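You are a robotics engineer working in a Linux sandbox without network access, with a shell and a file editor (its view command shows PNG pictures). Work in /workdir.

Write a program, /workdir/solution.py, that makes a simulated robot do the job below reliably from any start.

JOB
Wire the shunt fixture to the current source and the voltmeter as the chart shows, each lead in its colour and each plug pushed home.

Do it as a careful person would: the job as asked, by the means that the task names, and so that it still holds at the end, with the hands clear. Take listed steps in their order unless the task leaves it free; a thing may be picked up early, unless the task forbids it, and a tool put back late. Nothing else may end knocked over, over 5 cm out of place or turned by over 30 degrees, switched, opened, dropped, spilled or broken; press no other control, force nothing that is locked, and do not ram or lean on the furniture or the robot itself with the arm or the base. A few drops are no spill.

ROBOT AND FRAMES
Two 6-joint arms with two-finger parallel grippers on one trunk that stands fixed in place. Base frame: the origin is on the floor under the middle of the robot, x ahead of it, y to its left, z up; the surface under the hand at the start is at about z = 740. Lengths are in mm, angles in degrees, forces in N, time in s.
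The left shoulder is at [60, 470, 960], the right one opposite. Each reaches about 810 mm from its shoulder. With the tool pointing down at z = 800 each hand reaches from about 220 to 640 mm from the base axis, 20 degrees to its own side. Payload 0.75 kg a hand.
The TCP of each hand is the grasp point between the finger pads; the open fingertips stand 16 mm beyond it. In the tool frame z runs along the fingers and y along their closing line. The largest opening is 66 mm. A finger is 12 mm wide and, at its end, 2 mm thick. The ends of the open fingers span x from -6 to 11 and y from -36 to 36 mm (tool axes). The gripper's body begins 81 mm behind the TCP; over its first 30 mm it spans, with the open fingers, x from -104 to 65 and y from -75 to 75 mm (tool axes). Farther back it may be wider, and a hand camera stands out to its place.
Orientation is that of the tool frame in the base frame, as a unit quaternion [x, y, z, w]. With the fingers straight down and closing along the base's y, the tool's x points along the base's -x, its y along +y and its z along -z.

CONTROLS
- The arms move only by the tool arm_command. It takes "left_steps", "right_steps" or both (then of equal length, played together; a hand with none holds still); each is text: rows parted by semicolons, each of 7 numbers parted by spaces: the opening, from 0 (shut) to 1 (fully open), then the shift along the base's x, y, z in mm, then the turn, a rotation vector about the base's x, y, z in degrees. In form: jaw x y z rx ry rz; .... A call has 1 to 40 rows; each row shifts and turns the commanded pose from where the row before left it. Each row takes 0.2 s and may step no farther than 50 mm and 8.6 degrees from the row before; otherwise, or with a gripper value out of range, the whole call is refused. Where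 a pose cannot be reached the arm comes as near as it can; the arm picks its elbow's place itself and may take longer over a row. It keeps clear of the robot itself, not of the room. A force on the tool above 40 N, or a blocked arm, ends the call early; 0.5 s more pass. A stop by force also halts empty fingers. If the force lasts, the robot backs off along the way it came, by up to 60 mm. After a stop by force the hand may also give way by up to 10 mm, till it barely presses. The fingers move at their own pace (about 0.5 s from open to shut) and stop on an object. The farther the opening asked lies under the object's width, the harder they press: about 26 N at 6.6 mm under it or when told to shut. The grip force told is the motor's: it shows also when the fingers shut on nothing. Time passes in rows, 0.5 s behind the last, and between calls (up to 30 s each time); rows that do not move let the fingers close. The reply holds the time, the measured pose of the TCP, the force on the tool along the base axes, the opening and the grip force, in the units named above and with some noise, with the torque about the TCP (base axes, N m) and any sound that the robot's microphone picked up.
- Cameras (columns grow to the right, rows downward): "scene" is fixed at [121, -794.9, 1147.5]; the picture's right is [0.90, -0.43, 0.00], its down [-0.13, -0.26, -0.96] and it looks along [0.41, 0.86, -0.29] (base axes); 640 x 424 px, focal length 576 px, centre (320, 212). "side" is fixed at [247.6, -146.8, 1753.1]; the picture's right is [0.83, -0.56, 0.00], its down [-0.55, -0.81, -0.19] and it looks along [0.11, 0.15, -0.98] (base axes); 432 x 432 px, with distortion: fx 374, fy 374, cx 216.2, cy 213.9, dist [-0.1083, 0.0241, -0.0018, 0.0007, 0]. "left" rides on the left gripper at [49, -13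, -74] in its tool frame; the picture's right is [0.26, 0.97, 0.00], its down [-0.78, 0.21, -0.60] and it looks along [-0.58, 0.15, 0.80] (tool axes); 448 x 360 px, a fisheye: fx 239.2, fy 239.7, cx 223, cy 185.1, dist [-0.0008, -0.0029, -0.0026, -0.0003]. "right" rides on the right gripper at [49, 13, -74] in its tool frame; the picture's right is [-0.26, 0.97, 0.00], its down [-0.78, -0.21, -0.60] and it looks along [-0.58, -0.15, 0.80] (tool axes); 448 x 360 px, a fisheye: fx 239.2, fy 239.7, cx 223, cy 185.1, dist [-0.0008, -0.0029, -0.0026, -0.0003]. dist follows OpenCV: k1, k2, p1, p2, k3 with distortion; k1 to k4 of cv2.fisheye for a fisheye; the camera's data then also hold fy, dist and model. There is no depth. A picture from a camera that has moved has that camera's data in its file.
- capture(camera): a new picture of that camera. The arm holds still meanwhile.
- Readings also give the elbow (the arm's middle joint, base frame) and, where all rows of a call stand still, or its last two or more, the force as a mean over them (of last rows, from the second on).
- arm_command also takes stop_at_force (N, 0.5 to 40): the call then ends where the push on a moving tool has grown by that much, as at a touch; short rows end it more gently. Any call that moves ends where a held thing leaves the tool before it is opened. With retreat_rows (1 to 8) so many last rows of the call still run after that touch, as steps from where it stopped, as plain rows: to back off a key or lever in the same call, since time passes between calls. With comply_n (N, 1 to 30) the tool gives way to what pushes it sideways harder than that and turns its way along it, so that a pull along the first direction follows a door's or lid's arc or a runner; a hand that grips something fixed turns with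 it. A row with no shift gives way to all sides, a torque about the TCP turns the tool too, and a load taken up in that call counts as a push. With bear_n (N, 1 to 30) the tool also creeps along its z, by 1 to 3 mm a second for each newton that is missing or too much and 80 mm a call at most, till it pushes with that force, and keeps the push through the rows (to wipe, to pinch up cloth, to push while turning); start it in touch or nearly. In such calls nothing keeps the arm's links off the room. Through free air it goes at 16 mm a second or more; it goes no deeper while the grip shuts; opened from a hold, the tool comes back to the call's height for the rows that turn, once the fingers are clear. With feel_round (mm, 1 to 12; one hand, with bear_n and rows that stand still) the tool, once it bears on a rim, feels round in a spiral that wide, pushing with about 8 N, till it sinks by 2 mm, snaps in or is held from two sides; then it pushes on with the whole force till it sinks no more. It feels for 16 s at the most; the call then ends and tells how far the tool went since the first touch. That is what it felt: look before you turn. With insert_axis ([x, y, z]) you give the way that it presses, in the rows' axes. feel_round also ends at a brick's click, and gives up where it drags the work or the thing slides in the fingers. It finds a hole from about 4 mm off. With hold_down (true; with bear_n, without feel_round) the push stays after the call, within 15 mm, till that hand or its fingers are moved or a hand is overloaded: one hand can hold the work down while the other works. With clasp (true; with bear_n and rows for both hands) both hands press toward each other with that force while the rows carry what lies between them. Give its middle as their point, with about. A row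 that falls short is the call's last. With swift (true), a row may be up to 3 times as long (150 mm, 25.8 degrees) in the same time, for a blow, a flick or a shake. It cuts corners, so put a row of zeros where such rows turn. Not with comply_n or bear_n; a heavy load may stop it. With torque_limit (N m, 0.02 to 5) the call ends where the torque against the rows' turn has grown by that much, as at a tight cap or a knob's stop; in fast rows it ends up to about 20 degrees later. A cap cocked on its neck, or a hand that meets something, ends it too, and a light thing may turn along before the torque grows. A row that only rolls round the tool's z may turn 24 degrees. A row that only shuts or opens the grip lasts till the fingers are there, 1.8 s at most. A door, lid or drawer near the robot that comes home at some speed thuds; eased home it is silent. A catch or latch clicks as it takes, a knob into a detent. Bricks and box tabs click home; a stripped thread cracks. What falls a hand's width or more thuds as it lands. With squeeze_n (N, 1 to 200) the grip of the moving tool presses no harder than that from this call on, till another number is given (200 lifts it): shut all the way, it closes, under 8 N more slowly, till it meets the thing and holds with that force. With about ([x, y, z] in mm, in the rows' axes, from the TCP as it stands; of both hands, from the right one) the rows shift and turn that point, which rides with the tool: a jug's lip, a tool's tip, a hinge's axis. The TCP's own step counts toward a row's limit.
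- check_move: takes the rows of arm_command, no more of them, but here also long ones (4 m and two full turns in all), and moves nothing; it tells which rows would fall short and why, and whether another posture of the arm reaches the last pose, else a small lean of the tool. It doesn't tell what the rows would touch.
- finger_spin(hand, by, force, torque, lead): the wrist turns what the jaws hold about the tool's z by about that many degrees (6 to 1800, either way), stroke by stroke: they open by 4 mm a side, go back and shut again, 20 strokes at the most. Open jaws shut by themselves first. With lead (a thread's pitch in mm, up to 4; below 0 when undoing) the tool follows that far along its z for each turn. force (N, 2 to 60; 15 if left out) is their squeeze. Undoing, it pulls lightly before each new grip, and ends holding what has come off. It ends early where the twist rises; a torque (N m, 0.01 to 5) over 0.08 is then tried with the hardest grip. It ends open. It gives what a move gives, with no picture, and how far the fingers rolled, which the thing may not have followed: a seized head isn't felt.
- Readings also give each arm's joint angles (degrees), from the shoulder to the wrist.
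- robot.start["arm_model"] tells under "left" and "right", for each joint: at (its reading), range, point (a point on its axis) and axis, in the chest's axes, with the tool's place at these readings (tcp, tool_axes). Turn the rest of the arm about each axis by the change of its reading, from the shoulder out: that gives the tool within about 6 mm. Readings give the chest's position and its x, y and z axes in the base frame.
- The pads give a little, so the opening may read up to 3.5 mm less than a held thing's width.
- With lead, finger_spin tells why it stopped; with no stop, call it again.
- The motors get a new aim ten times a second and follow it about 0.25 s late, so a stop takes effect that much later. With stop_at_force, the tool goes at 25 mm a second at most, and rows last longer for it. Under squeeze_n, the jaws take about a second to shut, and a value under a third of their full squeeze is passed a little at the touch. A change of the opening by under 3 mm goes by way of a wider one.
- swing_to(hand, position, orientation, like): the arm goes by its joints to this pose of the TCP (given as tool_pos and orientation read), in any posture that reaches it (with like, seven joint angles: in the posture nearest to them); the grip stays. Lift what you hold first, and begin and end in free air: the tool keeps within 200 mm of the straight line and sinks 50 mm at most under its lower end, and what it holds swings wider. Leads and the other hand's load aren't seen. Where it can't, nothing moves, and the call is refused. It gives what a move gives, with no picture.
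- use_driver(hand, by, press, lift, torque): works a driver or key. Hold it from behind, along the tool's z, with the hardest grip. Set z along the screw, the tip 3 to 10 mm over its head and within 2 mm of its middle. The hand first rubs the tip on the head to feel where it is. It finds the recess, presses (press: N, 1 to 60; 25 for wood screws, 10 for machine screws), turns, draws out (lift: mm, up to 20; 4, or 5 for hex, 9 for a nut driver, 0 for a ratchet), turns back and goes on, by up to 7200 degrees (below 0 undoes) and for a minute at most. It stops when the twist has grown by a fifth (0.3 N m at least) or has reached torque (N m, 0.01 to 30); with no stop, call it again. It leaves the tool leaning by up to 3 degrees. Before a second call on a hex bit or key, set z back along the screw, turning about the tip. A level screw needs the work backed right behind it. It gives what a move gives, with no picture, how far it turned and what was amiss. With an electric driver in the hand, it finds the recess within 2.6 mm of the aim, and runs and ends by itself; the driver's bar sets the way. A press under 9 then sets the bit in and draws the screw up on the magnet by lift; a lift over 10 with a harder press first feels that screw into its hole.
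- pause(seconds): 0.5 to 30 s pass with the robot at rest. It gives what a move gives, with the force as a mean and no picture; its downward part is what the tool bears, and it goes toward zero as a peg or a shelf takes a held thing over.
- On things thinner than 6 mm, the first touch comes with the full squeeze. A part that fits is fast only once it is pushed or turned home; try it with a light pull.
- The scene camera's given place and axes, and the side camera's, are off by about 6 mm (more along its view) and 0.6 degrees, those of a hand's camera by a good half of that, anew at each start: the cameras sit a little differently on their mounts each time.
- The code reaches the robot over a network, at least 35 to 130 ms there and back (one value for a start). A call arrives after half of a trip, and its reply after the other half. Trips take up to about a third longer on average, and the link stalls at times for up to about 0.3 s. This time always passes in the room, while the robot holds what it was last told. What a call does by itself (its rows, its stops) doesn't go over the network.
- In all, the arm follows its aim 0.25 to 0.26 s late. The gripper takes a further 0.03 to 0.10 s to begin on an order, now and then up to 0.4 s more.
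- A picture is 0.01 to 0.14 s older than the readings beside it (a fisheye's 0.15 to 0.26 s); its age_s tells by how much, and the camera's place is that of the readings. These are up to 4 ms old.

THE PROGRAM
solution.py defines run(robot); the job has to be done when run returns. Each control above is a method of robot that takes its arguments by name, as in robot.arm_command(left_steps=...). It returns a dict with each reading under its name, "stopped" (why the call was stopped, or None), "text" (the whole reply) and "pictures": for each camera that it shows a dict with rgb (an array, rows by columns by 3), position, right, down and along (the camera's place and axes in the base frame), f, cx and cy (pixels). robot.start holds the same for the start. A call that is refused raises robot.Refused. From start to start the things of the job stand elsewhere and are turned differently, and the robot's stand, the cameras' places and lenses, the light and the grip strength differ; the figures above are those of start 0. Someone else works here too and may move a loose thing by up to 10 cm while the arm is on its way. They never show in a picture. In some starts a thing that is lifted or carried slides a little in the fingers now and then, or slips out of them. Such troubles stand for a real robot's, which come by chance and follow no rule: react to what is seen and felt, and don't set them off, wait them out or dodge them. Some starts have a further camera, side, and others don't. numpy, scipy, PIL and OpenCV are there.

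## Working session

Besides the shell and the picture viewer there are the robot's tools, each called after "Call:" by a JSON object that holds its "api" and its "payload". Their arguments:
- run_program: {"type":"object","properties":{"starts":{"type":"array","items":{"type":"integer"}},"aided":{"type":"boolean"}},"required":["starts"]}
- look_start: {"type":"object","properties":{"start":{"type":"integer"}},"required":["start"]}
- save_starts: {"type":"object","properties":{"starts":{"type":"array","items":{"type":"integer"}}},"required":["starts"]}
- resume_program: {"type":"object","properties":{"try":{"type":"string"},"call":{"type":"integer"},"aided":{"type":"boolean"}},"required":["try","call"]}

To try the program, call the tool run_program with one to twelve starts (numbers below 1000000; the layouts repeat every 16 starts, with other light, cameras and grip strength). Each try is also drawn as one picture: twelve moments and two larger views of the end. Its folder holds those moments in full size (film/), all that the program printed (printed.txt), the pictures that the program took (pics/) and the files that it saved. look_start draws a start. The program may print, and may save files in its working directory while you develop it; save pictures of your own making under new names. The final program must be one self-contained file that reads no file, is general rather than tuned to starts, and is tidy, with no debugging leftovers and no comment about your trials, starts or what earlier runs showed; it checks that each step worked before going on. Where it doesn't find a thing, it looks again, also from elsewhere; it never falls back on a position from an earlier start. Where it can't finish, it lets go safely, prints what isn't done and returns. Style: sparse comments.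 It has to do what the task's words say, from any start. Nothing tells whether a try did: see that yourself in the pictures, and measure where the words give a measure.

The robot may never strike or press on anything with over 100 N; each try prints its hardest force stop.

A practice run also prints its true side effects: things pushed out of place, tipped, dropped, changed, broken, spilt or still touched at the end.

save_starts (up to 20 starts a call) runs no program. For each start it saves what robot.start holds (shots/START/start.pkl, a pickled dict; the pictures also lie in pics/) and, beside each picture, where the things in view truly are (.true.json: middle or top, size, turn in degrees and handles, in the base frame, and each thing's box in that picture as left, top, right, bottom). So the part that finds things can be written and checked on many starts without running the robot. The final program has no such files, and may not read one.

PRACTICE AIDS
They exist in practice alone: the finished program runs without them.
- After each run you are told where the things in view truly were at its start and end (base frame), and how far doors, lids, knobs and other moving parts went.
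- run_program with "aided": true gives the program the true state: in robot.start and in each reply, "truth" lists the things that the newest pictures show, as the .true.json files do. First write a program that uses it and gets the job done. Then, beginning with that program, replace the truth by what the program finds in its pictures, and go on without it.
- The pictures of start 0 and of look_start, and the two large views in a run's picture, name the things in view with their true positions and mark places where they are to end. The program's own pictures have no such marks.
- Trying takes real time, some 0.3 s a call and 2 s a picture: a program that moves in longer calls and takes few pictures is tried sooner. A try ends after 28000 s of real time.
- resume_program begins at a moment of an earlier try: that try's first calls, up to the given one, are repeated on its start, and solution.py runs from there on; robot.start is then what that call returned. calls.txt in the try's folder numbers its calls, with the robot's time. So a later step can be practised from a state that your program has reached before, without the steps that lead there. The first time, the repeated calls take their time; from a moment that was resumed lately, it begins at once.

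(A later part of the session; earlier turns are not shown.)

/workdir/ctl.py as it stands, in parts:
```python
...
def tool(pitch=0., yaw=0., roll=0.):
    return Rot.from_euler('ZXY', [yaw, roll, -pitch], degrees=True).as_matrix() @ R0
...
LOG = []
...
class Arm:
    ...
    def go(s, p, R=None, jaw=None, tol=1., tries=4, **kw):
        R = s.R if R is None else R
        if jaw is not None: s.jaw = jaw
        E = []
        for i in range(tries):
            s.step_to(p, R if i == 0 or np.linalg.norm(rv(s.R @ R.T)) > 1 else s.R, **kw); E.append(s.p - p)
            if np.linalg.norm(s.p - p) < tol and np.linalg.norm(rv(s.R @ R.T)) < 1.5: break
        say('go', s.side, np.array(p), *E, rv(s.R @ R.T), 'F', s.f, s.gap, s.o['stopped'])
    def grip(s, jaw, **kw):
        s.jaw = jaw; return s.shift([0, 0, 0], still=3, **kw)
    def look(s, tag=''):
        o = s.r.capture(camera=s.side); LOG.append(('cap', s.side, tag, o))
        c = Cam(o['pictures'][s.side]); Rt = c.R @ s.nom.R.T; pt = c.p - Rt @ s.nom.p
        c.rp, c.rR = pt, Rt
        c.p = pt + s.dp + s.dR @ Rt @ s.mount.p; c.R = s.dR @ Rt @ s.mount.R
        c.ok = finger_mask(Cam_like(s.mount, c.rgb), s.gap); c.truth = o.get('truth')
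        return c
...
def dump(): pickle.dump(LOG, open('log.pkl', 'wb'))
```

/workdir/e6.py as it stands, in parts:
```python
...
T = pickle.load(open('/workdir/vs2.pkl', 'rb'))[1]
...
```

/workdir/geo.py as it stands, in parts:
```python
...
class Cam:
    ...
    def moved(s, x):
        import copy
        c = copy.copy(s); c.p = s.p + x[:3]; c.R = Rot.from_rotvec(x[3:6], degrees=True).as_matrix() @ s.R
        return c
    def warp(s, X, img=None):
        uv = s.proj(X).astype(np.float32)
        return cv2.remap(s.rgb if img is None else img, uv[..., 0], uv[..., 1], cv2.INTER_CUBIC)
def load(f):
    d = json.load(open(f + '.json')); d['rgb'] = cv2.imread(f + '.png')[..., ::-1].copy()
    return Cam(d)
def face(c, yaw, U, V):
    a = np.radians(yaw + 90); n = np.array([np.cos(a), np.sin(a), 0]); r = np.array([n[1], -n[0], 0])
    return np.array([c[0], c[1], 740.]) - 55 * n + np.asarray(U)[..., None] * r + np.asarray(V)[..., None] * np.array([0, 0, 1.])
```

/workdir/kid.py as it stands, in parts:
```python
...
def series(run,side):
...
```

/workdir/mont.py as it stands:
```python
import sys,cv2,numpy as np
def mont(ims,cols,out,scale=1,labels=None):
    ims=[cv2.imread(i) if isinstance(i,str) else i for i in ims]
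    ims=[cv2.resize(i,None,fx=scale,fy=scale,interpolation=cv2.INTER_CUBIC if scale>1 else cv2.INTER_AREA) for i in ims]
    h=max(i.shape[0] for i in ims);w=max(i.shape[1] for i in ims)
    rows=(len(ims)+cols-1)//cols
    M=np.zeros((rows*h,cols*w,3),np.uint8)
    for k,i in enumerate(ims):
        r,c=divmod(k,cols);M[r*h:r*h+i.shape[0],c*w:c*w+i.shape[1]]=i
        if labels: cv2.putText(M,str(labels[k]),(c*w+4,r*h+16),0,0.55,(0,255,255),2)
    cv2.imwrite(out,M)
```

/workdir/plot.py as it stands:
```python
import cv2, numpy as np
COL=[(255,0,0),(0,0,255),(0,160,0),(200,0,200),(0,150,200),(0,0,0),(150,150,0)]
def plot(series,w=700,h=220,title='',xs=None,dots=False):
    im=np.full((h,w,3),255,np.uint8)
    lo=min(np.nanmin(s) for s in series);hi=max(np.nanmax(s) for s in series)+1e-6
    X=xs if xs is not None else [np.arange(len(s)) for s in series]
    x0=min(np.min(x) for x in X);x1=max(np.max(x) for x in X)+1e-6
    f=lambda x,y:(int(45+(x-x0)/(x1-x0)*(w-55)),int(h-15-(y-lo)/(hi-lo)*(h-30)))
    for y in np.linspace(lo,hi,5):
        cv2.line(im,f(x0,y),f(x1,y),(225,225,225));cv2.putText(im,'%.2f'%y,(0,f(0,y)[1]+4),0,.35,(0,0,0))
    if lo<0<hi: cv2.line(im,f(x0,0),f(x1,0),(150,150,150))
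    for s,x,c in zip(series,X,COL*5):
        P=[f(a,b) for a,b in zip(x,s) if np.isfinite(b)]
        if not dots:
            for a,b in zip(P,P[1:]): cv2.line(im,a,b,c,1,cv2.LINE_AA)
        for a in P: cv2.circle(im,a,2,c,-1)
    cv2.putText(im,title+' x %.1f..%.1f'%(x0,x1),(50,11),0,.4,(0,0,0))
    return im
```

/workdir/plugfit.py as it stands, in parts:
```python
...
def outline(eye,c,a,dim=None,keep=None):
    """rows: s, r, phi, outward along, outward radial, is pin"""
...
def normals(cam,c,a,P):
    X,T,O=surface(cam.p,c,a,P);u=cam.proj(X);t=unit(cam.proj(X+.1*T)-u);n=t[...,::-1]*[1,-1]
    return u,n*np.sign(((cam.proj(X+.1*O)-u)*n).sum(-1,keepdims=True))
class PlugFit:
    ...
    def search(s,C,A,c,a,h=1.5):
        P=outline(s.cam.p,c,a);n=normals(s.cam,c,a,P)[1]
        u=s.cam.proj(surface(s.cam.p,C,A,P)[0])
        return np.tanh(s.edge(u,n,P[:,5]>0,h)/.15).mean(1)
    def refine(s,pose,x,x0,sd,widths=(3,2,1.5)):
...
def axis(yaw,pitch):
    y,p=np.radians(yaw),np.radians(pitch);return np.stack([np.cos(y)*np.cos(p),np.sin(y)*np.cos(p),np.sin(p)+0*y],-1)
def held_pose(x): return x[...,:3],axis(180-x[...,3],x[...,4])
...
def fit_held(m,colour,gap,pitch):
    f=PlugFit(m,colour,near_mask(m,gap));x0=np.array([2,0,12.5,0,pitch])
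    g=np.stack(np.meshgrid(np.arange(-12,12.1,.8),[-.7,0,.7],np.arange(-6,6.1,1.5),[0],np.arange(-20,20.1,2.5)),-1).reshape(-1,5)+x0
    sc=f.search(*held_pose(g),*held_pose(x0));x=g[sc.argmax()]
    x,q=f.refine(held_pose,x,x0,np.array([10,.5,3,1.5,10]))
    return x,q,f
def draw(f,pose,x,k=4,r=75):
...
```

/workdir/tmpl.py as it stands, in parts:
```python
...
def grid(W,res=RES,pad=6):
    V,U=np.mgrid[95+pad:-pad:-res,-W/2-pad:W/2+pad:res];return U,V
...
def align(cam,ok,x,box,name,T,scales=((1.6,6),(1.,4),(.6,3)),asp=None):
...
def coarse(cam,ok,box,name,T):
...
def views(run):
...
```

```bash
cd /workdir; python3 -c "
from kid import *
D=series('004_start0','left');print(D[5:34])"
```

```text
[[  0.06   1.16  -1.86  -0.4    1.24   0.79   0.34  -0.03  -2.4   -0.18  -1.18   0.    44.68  34.03 100.59 -26.79  30.37  63.76]
 [  0.21  -0.5   -0.89  -0.     0.8    0.08  -0.31  -0.63   2.01   0.22   1.21   0.05  44.72  33.97 101.37 -28.2   30.08  65.8 ]
 [  0.28  -0.55  -1.55  -0.22   0.93   0.16  -0.04  -2.85  -1.69  -0.12  -0.15   0.09  44.7   33.94 100.78 -27.15  30.3   64.45]
 [  0.15   1.65  -0.85  -0.07   0.28   0.25  -0.32   4.41   1.85   0.04   0.03  -0.05  44.88  36.21 101.59 -30.17  28.01  67.55]
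 [ -0.03   1.97  -2.11  -0.38   0.03   1.43  -0.18   4.97  -3.9   -0.23  -2.94   0.24  44.72  36.33 101.29 -29.32  28.1   65.94]
 [ -0.01   2.12  -1.92  -1.1   -0.63   3.03  -0.02   5.84  -4.72  -0.4   -3.52   0.17  44.8   36.49 100.94 -29.38  28.51  66.1 ]
 [ -0.31   2.38  -1.14  -0.22  -0.12   0.97  -0.39   9.13   0.77   0.14  -1.91   0.02  45.03  36.37 101.47 -30.78  27.34  69.51]
 [ -0.28   2.65  -1.19  -0.42  -0.24   0.86  -0.52   8.86   0.08   0.01  -2.23  -0.    45.01  36.38 101.48 -30.82  27.25  69.89]
 [ -0.34   2.9   -1.21  -0.36  -0.46   0.59  -0.77  10.24   0.57  -0.02  -2.35  -0.05  45.07  36.41 101.46 -31.13  27.26  70.44]
 [ -0.38   3.18  -1.3   -0.31  -0.6    0.55  -0.75  11.53   0.34  -0.01  -2.81  -0.05  45.11  36.42 101.51 -31.44  27.19  70.77]
 [ -0.38   2.64  -1.26   0.2   -0.18  -0.03  -0.71  10.08   0.57   0.14  -2.19   0.05  45.11  36.39 101.55 -31.45  27.19  70.78]
 [  0.52   2.86  -1.42  -0.16  -0.68   1.06  -0.95  10.61   0.87   0.03  -1.69  -0.03  44.2   36.16 101.71 -31.08  27.69  69.69]
 [  0.07   1.17  -1.14  -0.2   -0.83   1.29  -0.18  -2.61  -1.32  -0.15   0.02   0.04  44.05  32.13 100.79 -25.98  31.65  62.07]
 [  0.09   1.42  -0.41  -0.12  -1.1    0.95  -0.52  -0.82   2.13  -0.     1.55  -0.08  43.91  31.91 101.91 -26.5   30.94  63.15]
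 [ -0.01   3.04  -1.49   0.61  -1.12   0.58   0.46  -0.22  -2.37  -0.09  -1.29   0.06  46.67  36.92  92.28 -26.08  39.16  70.93]
 [ -0.1    1.15  -0.4    0.49  -1.52   0.43  -0.74  -0.84   2.26   0.18   1.56   0.07  46.06  36.67  92.59 -25.84  38.34  71.  ]
 [  0.23   1.8   -1.26   0.02  -1.18   0.59   0.21  -1.77  -1.69  -0.23  -0.39  -0.03  46.32  36.68  92.21 -25.63  38.71  70.63]
 [  0.15   2.25  -0.76   0.06  -0.99   0.93  -0.61   0.24   1.74   0.15   1.03   0.06  46.38  36.68  93.   -25.97  37.85  70.85]
 [ -0.02   2.95  -1.85   0.72  -0.38   0.35   0.4   -0.28  -2.58  -0.15  -1.42   0.03  45.57  37.5   91.1  -25.79  38.83  69.94]
 [  0.3    0.91  -1.12   0.15  -1.     0.72   0.05  -2.73  -1.38  -0.12  -0.     0.04  45.56  37.5   90.99 -24.88  39.44  69.38]
 [  0.25   1.07  -0.66   0.27  -0.95   0.47  -0.36  -0.96   2.25   0.1    1.54  -0.03  45.71  37.23  91.17 -25.8   38.33  70.27]
 [  0.     2.91  -1.68   0.32  -0.58   0.57   0.2   -0.53  -2.75  -0.15  -1.42   0.08  45.16  37.95  90.01 -24.8   39.38  68.39]
 [ -0.13   2.86  -1.69   0.34  -0.64   0.45   0.2   -0.04  -1.92  -0.19  -1.34  -0.    45.04  38.2   89.62 -24.89  39.18  68.46]
 [ -0.45   2.97  -2.03   0.47  -0.46   0.08  -0.09  -0.56  -3.21  -0.39  -1.7    0.01  44.96  38.36  89.35 -24.72  39.41  68.21]
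 [ -1.06   2.83  -2.18   0.27  -0.89  -0.15  -0.95  -0.41  -4.5   -0.66  -2.5    0.03  44.98  38.9   88.55 -24.16  40.13  67.56]
 [ -1.86   2.67  -2.48  -0.13  -1.77  -0.8   -1.81  -1.25  -7.13  -1.24  -3.9   -0.09  44.9   39.26  88.06 -23.71  40.28  67.46]
 [ -2.79   2.26  -2.96  -0.68  -1.59  -0.87  -3.    -3.22  -8.35  -1.9   -4.28  -0.2   44.77  39.85  87.57 -23.53  39.9   66.35]
 [ -3.66   0.43  -2.22  -1.01  -1.03   0.79  -4.47  -5.83  -6.11  -1.74  -1.69   0.1   44.46  39.83  85.63 -23.21  40.2   64.11]
 [ -4.81   2.62  -1.14  -1.44  -0.53   1.41  -6.21   1.33   0.08  -1.49   0.28   0.01  44.45  39.81  85.71 -23.32  40.18  65.11]]
```

```bash
cd /workdir; cat > t7.py <<'E'
from tmpl import *
from plugfit import *
import time
vs,B,st=views('007_start0');ims=[]
for i,c in enumerate(vs[:22]):
    if c.side=='left' and i>0:
        m=copy.copy(c.mount);m.rgb=c.rgb;t=time.time();gap=c.o['left_finger_gap']
        if i==1:
            f=PlugFit(m,'blue',c.ok);x0=np.array([-6,0,35,0,-18.]);g=np.stack(np.meshgrid(np.arange(-12,12.1,.8),np.arange(-5,5,.7),np.arange(-6,6.1,1.5),[0],[0]),-1).reshape(-1,5)+x0
            x=g[f.search(*held_pose(g),*held_pose(x0)).argmax()];x,q=f.refine(held_pose,x,x0,np.array([10,10,10,10,2.]))
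        elif i==2:
            f=PlugFit(m,'blue',c.ok);x0=np.array([0,0,16,0,-18.]);g=np.stack(np.meshgrid(np.arange(-12,12.1,.8),np.arange(-5,5,.7),np.arange(-6,6.1,1.5),[0],[0]),-1).reshape(-1,5)+x0
            x=g[f.search(*held_pose(g),*held_pose(x0)).argmax()];x,q=f.refine(held_pose,x,x0,np.array([10,10,10,10,2.]))
        else: x,q,f=fit_held(m,'blue',gap,-18)
        cc,a=held_pose(x);print(i,c.tag,x,round(q,2),'tip',cc+30.5*a,np.sqrt(np.diag(f.cov)),round(time.time()-t,2));ims.append(draw(f,held_pose,x,3,60))
mont(ims[:8],4,'v/a.png')
E
python3 t7.py; python3 -c "
from ctl import *
R=tool(18,0);print(R, R.T@[1,0,0], R.T@[0,0,1])"
```

```text
1 pre [  2.07   2.24  40.68  -6.02 -18.91] 0.67 tip [-26.62  -0.78  30.79] [0.23 0.11 0.58 0.37 1.45] 0.2
2 down [ -5.69   4.13  24.29  -4.28 -18.71] 0.52 tip [-34.5    1.97  14.51] [0.58 0.15 0.84 0.44 1.66] 0.21
3 held [ 1.93  0.52 16.39 -2.11  1.49] 0.43 tip [-28.54  -0.6   17.18] [0.41 0.17 0.82 0.44 2.23] 0.71
4 lifted [ 1.48  0.43 15.36 -1.07  9.33] 0.46 tip [-28.61  -0.13  20.3 ] [0.44 0.19 0.9  0.35 1.64] 0.76
5 app [ 1.35  0.45 15.4  -0.87  9.78] 0.48 tip [-28.7   -0.01  20.59] [0.44 0.19 0.91 0.35 1.63] 0.76
6 app [ 1.54  0.41 15.26 -1.08  9.25] 0.51 tip [-28.56  -0.15  20.16] [0.44 0.19 0.9  0.35 1.65] 0.72
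7 app [ 2.02  0.31 14.6  -1.12  9.64] 0.46 tip [-28.04  -0.28  19.71] [0.44 0.19 0.89 0.34 1.62] 0.72
8 app [ 1.91  0.43 15.32 -1.72  6.41] 0.47 tip [-28.38  -0.48  18.73] [0.41 0.18 0.85 0.36 1.74] 0.67
9 app [ 1.89  0.38 15.11 -1.16  7.72] 0.49 tip [-28.33  -0.23  19.21] [0.42 0.18 0.87 0.36 1.7 ] 0.63
10 app [ 1.94  0.25 14.48 -1.08 10.73] 0.55 tip [-28.02  -0.31  20.16] [0.38 0.16 0.77 0.27 1.12] 0.62
11 app [ 1.65  0.32 15.   -1.21  9.99] 0.56 tip [-28.38  -0.31  20.3 ] [0.4  0.17 0.84 0.31 1.4 ] 0.77
12 ins [ 1.86  0.33 14.97 -1.37  8.77] 0.53 tip [-28.27  -0.39  19.62] [0.42 0.18 0.88 0.35 1.65] 0.65
13 ins [ 1.97  0.31 14.82 -1.34  8.61] 0.53 tip [-28.18  -0.4   19.38] [0.42 0.18 0.88 0.35 1.71] 0.6
14 ins [ 1.55  0.44 15.47 -1.51  8.29] 0.55 tip [-28.62  -0.35  19.87] [0.43 0.18 0.88 0.36 1.73] 0.65
15 ins [ 1.75  0.32 15.06 -1.53  9.19] 0.52 tip [-28.35  -0.48  19.94] [0.44 0.18 0.88 0.36 1.71] 0.76
16 ins [ 1.76  0.32 15.07 -1.52  8.91] 0.53 tip [-28.36  -0.48  19.8 ] [0.43 0.19 0.89 0.36 1.7 ] 0.82
17 ins [-0.78 -0.3  12.41 -2.26  5.54] 0.55 tip [-31.11  -1.5   15.35] [0.35 0.19 0.83 0.31 1.31] 0.65
18 ins [-0.71 -0.23 12.28 -2.15  4.55] 0.55 tip [-31.09  -1.37  14.7 ] [0.34 0.19 0.83 0.3  1.35] 0.72
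19 ins [ 2.46  0.12 13.8  -0.92  8.96] 0.43 tip [-27.67  -0.36  18.55] [0.43 0.18 0.9  0.36 1.69] 0.6
20 ins [ 2.01  0.36 15.02 -1.77  4.83] 0.45 tip [-28.37  -0.57  17.58] [0.44 0.19 0.89 0.41 2.08] 0.62
21 ins [ 0.13  0.33 14.65  1.21 14.57] 0.7 tip [-29.38   0.95  22.32] [0.35 0.15 0.71 0.25 1.02] 0.66
[[-0.95  0.    0.31]
 [ 0.    1.    0.  ]
 [-0.31  0.   -0.95]] [-0.95  0.    0.31] [-0.31  0.   -0.95]
```

View /workdir/v/a.png

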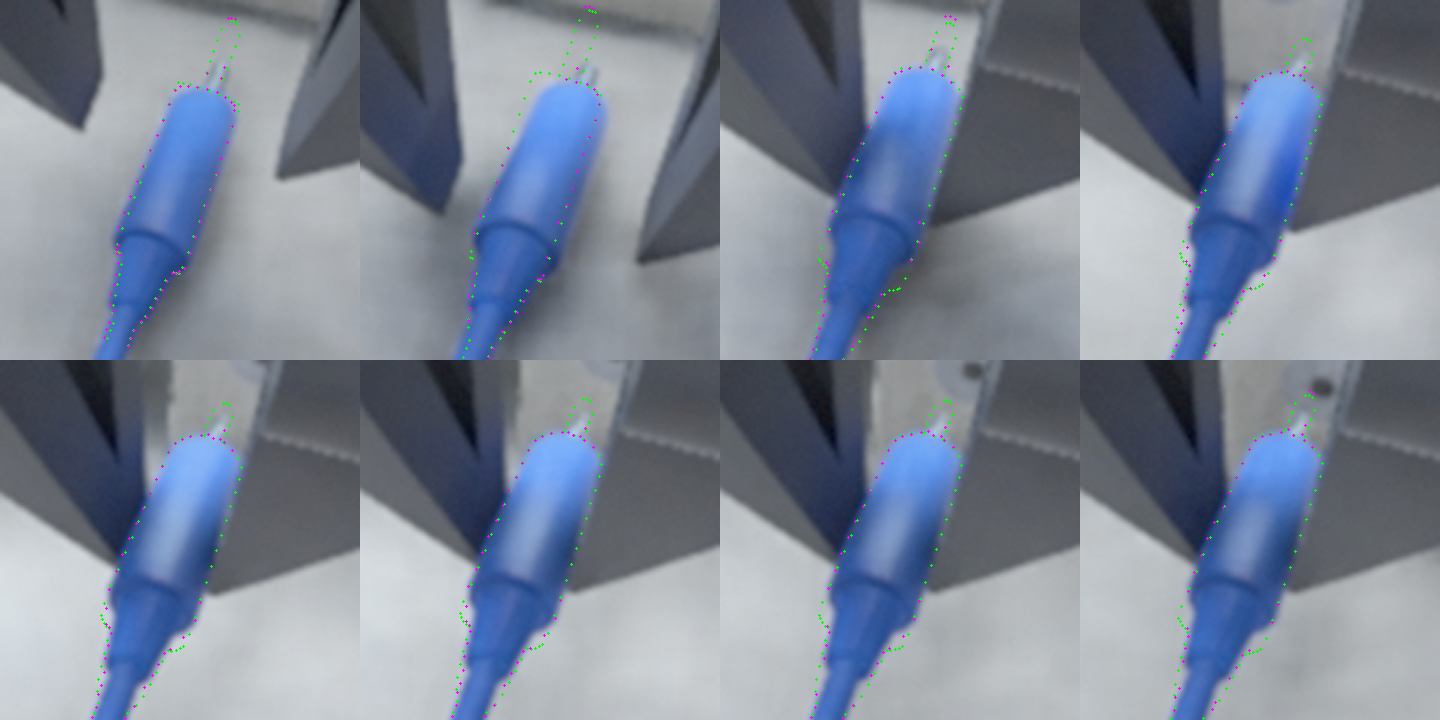

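```bash
cd /workdir; sed -i 's/-18/18/g' t7.py; sed -i "s/^mont(ims\[:8\].*/vs,B,st=views('004_start0');ims=ims[:8]\nfor c in vs:\n    if c.side=='left' and c.o['left_finger_gap']<13:\n        m=copy.copy(c.mount);m.rgb=c.rgb;x,q,f=fit_held(m,'black',c.o['left_finger_gap'],20);cc,a=held_pose(x);print(x,round(q,2),'tip',cc+30.5*a);ims.append(draw(f,held_pose,x,3,60))\nmont(ims[:12],4,'v\/a.png')/" t7.py; python3 t7.py
```

```text
1 pre [ 5.09  0.89 32.04 -0.17 19.53] 0.89 tip [-23.66   0.8   42.24] [0.31 0.13 0.8  0.26 1.03] 0.21
2 down [-1.41  0.98 14.31  0.29 19.74] 0.92 tip [-30.12   1.13  24.61] [0.34 0.12 0.64 0.25 0.81] 0.21
3 held [ 1.12 -0.16 12.72  1.63 22.24] 0.72 tip [-27.1    0.64  24.26] [0.36 0.16 0.73 0.25 0.88] 0.63
4 lifted [ 0.48  0.06 13.59  1.36 21.42] 0.71 tip [-27.91   0.74  24.73] [0.38 0.17 0.77 0.26 0.9 ] 0.85
5 app [ 0.31  0.12 13.85  1.31 21.2 ] 0.7 tip [-28.12   0.77  24.88] [0.38 0.17 0.76 0.25 0.9 ] 0.68
6 app [ 0.47  0.08 13.69  1.26 21.01] 0.7 tip [-27.99   0.71  24.63] [0.38 0.17 0.76 0.26 0.91] 0.63
7 app [ 0.59  0.01 13.46  1.26 21.31] 0.73 tip [-27.81   0.64  24.54] [0.37 0.16 0.75 0.25 0.89] 0.76
8 app [ 0.77 -0.03 13.16  1.22 21.47] 0.72 tip [-27.61   0.57  24.32] [0.37 0.16 0.75 0.25 0.86] 0.88
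9 app [ 0.69  0.   13.43  1.23 21.04] 0.74 tip [-27.77   0.61  24.38] [0.37 0.16 0.75 0.24 0.87] 0.68
10 app [ 0.53  0.07 13.75  0.92 20.65] 0.74 tip [-28.     0.53  24.5 ] [0.35 0.15 0.69 0.24 0.82] 0.78
11 app [ 0.59  0.02 13.64  0.89 20.65] 0.74 tip [-27.95   0.47  24.4 ] [0.35 0.15 0.7  0.24 0.82] 0.64
12 ins [ 0.83 -0.08 13.08  1.08 21.49] 0.73 tip [-27.55   0.45  24.25] [0.37 0.16 0.75 0.24 0.85] 0.61
13 ins [ 0.89 -0.11 12.99  1.   21.53] 0.73 tip [-27.48   0.39  24.19] [0.36 0.16 0.74 0.24 0.85] 0.73
14 ins [ 0.96 -0.11 12.95  0.98 21.6 ] 0.77 tip [-27.39   0.38  24.18] [0.36 0.16 0.72 0.23 0.8 ] 0.75
15 ins [ 1.2  -0.18 12.57  1.06 21.99] 0.74 tip [-27.08   0.34  23.99] [0.37 0.16 0.74 0.24 0.85] 0.67
16 ins [ 0.82 -0.02 13.42  0.74 20.7 ] 0.73 tip [-27.71   0.35  24.2 ] [0.36 0.15 0.73 0.26 0.91] 0.79
17 ins [ 0.63  0.02 13.61  0.82 20.53] 0.7 tip [-27.93   0.43  24.3 ] [0.36 0.16 0.72 0.26 0.91] 0.72
18 ins [ 0.95 -0.11 12.93  1.08 21.45] 0.71 tip [-27.44   0.43  24.08] [0.36 0.16 0.73 0.26 0.9 ] 0.78
19 ins [ 0.9  -0.   13.1   1.45 20.2 ] 0.68 tip [-27.72   0.72  23.63] [0.36 0.16 0.73 0.26 0.92] 0.68
20 ins [ 0.75 -0.02 13.2   1.27 19.94] 0.68 tip [-27.91   0.61  23.6 ] [0.36 0.15 0.71 0.27 0.92] 0.64
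21 ins [ 0.74  0.04 13.12  1.73 17.63] 0.69 tip [-28.31   0.92  22.35] [0.36 0.15 0.72 0.25 0.98] 0.67
[ 1.58  0.33  7.41 -1.22  3.44] 0.41 tip [-28.85  -0.32   9.24]
[ 3.67  0.36 14.71  0.76 28.13] 0.49 tip [-23.23   0.71  29.09]
[ 3.58  0.28 14.38  0.52 26.59] 0.47 tip [-23.7    0.53  28.03]
[ 3.79  0.33 14.56  0.96 28.2 ] 0.49 tip [-23.08   0.78  28.97]
[ 3.69  0.37 14.91  0.85 28.03] 0.52 tip [-23.23   0.77  29.24]
[ 3.72  0.36 14.89  0.88 28.07] 0.52 tip [-23.19   0.77  29.24]
[ 3.73  0.32 14.83  0.88 27.92] 0.53 tip [-23.21   0.73  29.11]
[ 3.03  0.32 14.09  1.09 18.62] 0.56 tip [-25.87   0.87  23.83]
[ 3.55  0.33 14.2   0.84 11.61] 0.61 tip [-26.32   0.77  20.34]
[ 3.14  0.28  7.92 -0.28  8.19] 0.54 tip [-27.05   0.13  12.27]
[ 4.84  0.32 14.67  0.39 27.59] 0.56 tip [-22.19   0.51  28.8 ]
```

View /workdir/v/a.png

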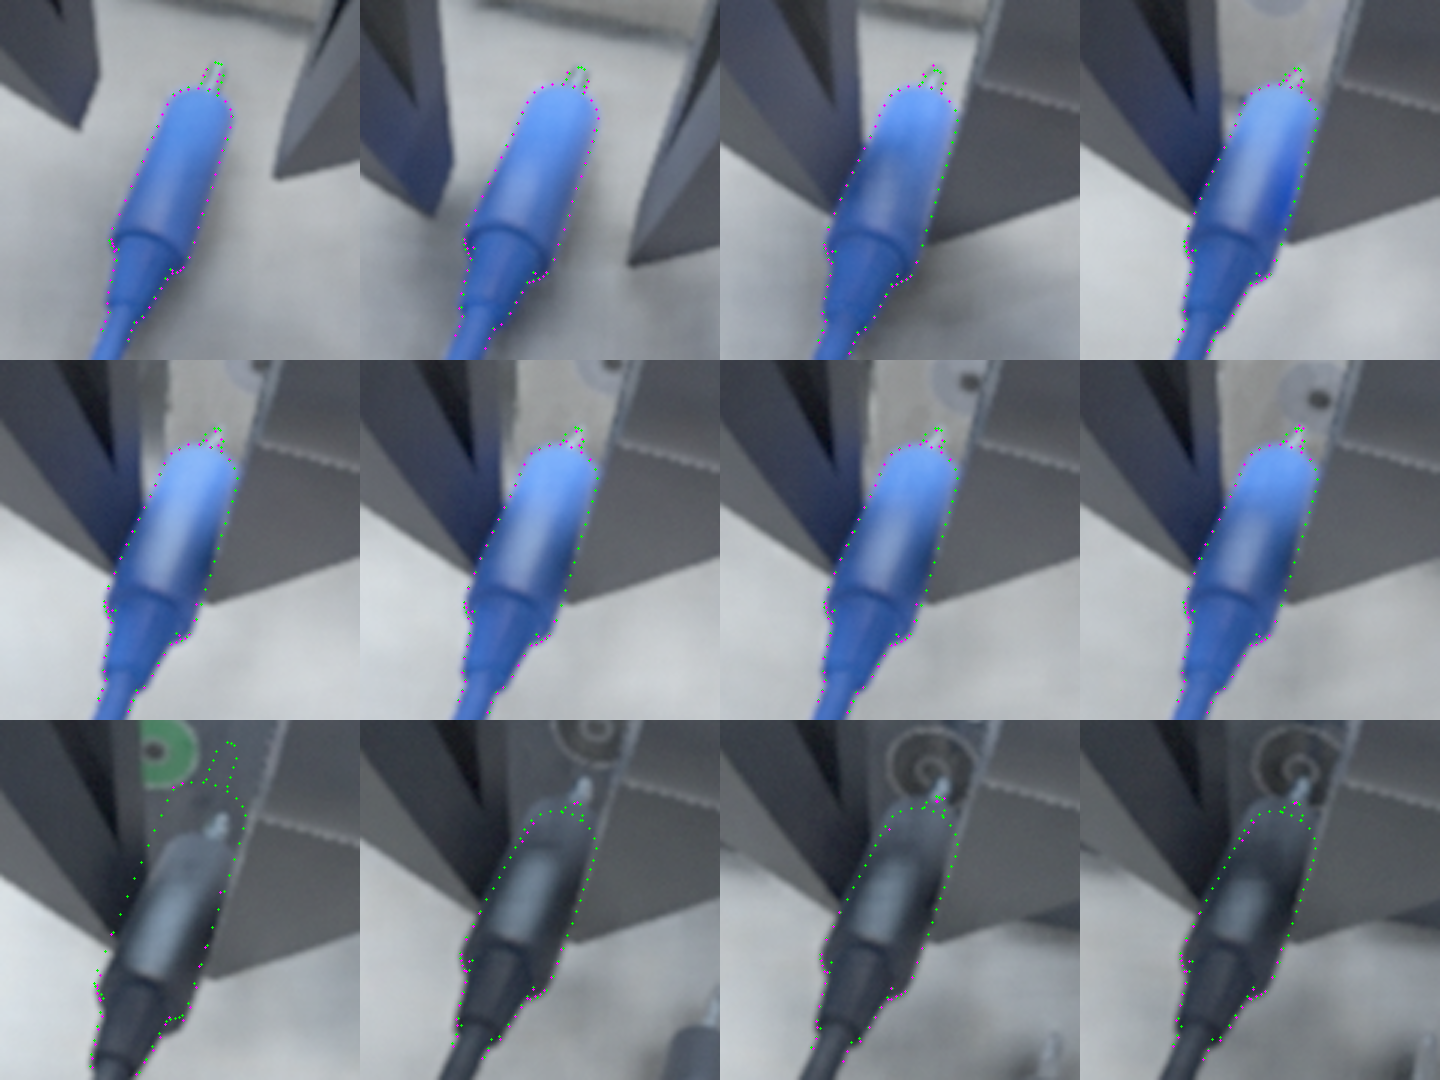

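```bash
cd /workdir; cat > t8.py <<'E'
from tmpl import *
from plugfit import *
import time,tmpl
T=pickle.load(open('vs2.pkl','rb'))[1]
vs,B,st=views('007_start0');ims=[];box=((553,-10),-90);S=face(*box,-58.5,34.3)
c=vs[0];x=align(c,c.ok,coarse(c,c.ok,box,'shunt',T['shunt'])[1],box,'shunt',T['shunt'])[0];print(x)
x0=x
for i,c in enumerate(vs[:22]):
    if i<4: continue
    m=copy.copy(c.mount);m.rgb=c.rgb;gap=c.o['left_finger_gap']
    h,q,f=fit_held(m,'blue',gap,18);cc,a=held_pose(h)
    ok=c.ok.astype(np.uint8);u=normals(m,cc,a,outline(m.p,cc,a))[0];pm=np.zeros_like(ok);cv2.fillConvexPoly(pm,cv2.convexHull(u.round().astype(np.int32)),1);ok=(ok>0)&(cv2.dilate(pm,np.ones((5,5)))==0)
    r=align(c,ok,x,box,'shunt',T['shunt'])
    if r is None: print(i,None);continue
    x=r[0];cm=c.moved(x);Rt=cm.R@m.R.T;pt=cm.p-Rt@m.p;tip=pt+Rt@(cc+30.5*a)
    t=min([t for t in c.truth if t['name']=='blue banana plug'],key=lambda t:-t['centre'][2])
    print(i,x,round(r[1],2),round(r[2],2),'tip',tip-S,'axis',Rt@a,'truth',t['centre']+26.5*axis(t['yaw']+90,90-t['tilt'])-S-[0,0,2])
    U,V=grid(155);w=cm.warp(face(*box,U,V));k=cm.warp(face(*box,U,V),ok.astype(np.uint8))>0;w[~k]//=3;ims.append(w[...,::-1])
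ims=ims[:11:2]+[cv2.cvtColor(np.nan_to_num(T[k]).clip(0,255).astype(np.uint8),cv2.COLOR_GRAY2BGR) for k in T]
mont(ims,3,'v/a.png')
E
python3 t8.py
```

```text
[ 1.71  8.82  2.84  1.24  2.39 -2.6 ]
4 [ 1.69  3.47 -0.53  1.69  1.45 -0.37] 0.98 0.09 tip [-33.66 -15.06   1.39] axis [ 0.99  0.1  -0.04] truth [-32.54 -15.11   0.7 ]
5 [ 0.66  2.36 -1.67  1.96  0.91  0.15] 0.96 0.04 tip [-33.83   1.29   2.55] axis [ 1.    0.07 -0.03] truth [-32.5    0.96   2.7 ]
6 [-0.1   3.62  0.14  1.58  1.62 -0.37] 0.93 0.05 tip [-29.74  -0.01   0.03] axis [ 1.    0.06 -0.04] truth [-26.5   -0.04  -1.3 ]
7 [ 2.52  8.16  3.05  1.43  3.1  -1.92] 0.89 0.06 tip [-20.71   2.32   0.6 ] axis [ 1.    0.03 -0.07] truth [-19.5    0.96  -0.3 ]
8 [ 1.39 10.07 -0.46  1.63  1.48 -3.02] 0.86 0.09 tip [-12.73   1.64   0.63] axis [ 1.    0.01 -0.04] truth [-12.5   -0.04  -0.3 ]
9 [-2.6  10.63 -2.17  2.33  0.28 -3.56] 0.78 0.1 tip [-10.61   1.27   1.09] axis [ 1.    0.   -0.01] truth [-8.5  -1.04 -0.3 ]
10 [ 8.6   7.83  9.99  2.14  7.56 -2.06] 0.72 0.13 tip [-5.18  1.88  1.44] axis [ 0.99  0.03 -0.13] truth [-4.5 -0.5  0.7]
11 [18.   11.27 19.46 -0.24 13.56 -2.3 ] 0.72 0.13 tip [-3.49  2.94 -0.71] axis [ 0.97  0.02 -0.24] truth [-2.5   0.96 -0.3 ]
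12 [13.8  10.06 15.56  0.06 11.2  -1.97] 0.86 0.16 tip [-2.74  1.8   0.52] axis [ 0.98  0.03 -0.21] truth [-0.5  -0.04  0.7 ]
13 [13.33 10.43 13.79  0.28 10.11 -2.58] 0.87 0.16 tip [-0.12  0.48 -0.2 ] axis [ 0.98  0.02 -0.19] truth [ 0.5 -1.5 -0.3]
14 [ 9.63  9.33 10.73  0.7   8.04 -2.18] 0.9 0.17 tip [-0.13  0.27  0.12] axis [ 0.99  0.03 -0.16] truth [ 1.5  -1.04 -0.3 ]
15 [ 6.1   8.23  8.03  1.    6.2  -1.82] 0.9 0.18 tip [-0.31  0.16  0.68] axis [ 0.99  0.04 -0.14] truth [ 2.5  -1.04 -0.3 ]
16 [ 4.76  8.02  6.81  1.11  5.37 -1.78] 0.91 0.18 tip [0.97 0.1  0.69] axis [ 0.99  0.04 -0.1 ] truth [ 3.5  -1.04 -0.3 ]
17 [ 2.72  7.22  3.55  1.52  3.54 -1.77] 0.89 0.2 tip [ 3.96 -0.08  1.13] axis [ 1.    0.03 -0.07] truth [ 5.5  -1.04 -0.3 ]
18 [ 3.27  8.2   3.77  1.38  3.7  -2.12] 0.91 0.2 tip [ 4.47 -0.04  0.91] axis [ 1.    0.03 -0.09] truth [ 6.5  -1.04 -0.3 ]
19 [ 2.4   8.07  2.81  1.44  3.04 -2.2 ] 0.91 0.2 tip [ 5.61 -0.14  1.14] axis [ 1.    0.04 -0.05] truth [ 6.5  -2.04 -0.3 ]
20 [ 2.28  8.08  2.63  1.41  2.96 -2.24] 0.91 0.2 tip [ 6.06 -0.26  1.03] axis [ 1.    0.04 -0.05] truth [ 7.48 -1.58 -0.3 ]
21 [ 3.11  8.51  2.99  1.33  3.22 -2.53] 0.9 0.2 tip [ 6.92 -0.19  1.01] axis [ 1.    0.04 -0.02] truth [ 7.47 -1.58 -2.22]
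```

View /workdir/v/a.png

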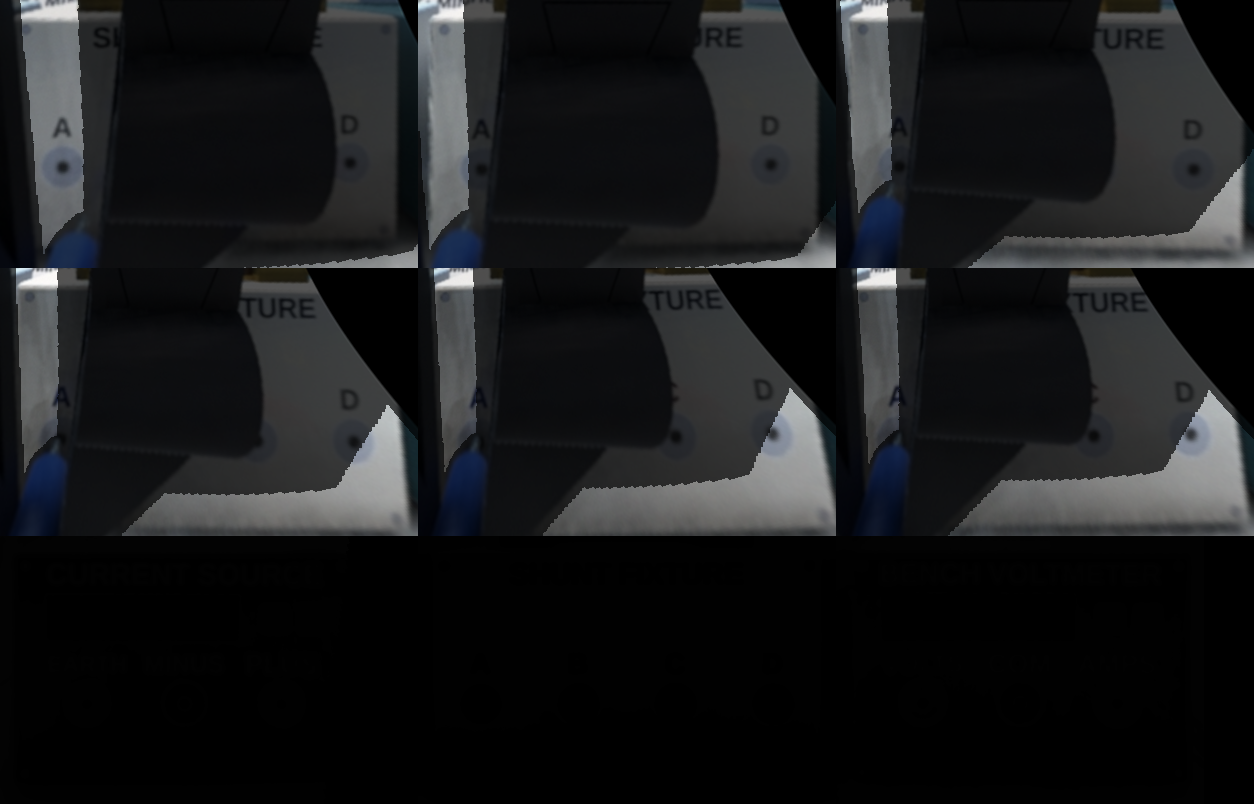

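```bash
cd /workdir; cat > e7.py <<'E'
import sys; sys.path.insert(0, '/workdir')
from ctl import *
def run(robot):
    L, Rr = Arm(robot, 'left'), Arm(robot, 'right')
    LOG.append(('start', robot.start))
    try:
        for A, B, k in ((L, Rr, 1), (Rr, L, -1)):
            B.go([300, -280 * k, 950], tool(0, 0), tries=1)
            for y in (130 * k, 10 * k):
                A.go([370, y, 890], tool(14, 0), tries=1, jaw=1); A.look('survey')
            A.go([290, 60 * k, 830], tool(-30, 0), tries=1); A.look('f66')
            A.grip(.4); A.look('f26'); A.grip(.168); A.look('f11'); A.grip(1)
            A.go([370, 30 * k, 830], tool(18, 0), tries=1)
            for y in (0, 40, 110, 150, 190):
                A.go([410, y * k - 10, 800], tool(28, 0), tries=1); A.look('panel')
            A.go([370, 190 * k, 900], tool(14, 0), tries=1)
    finally:
        dump()
E
cp e7.py solution.py
```

```text
(no output)
```

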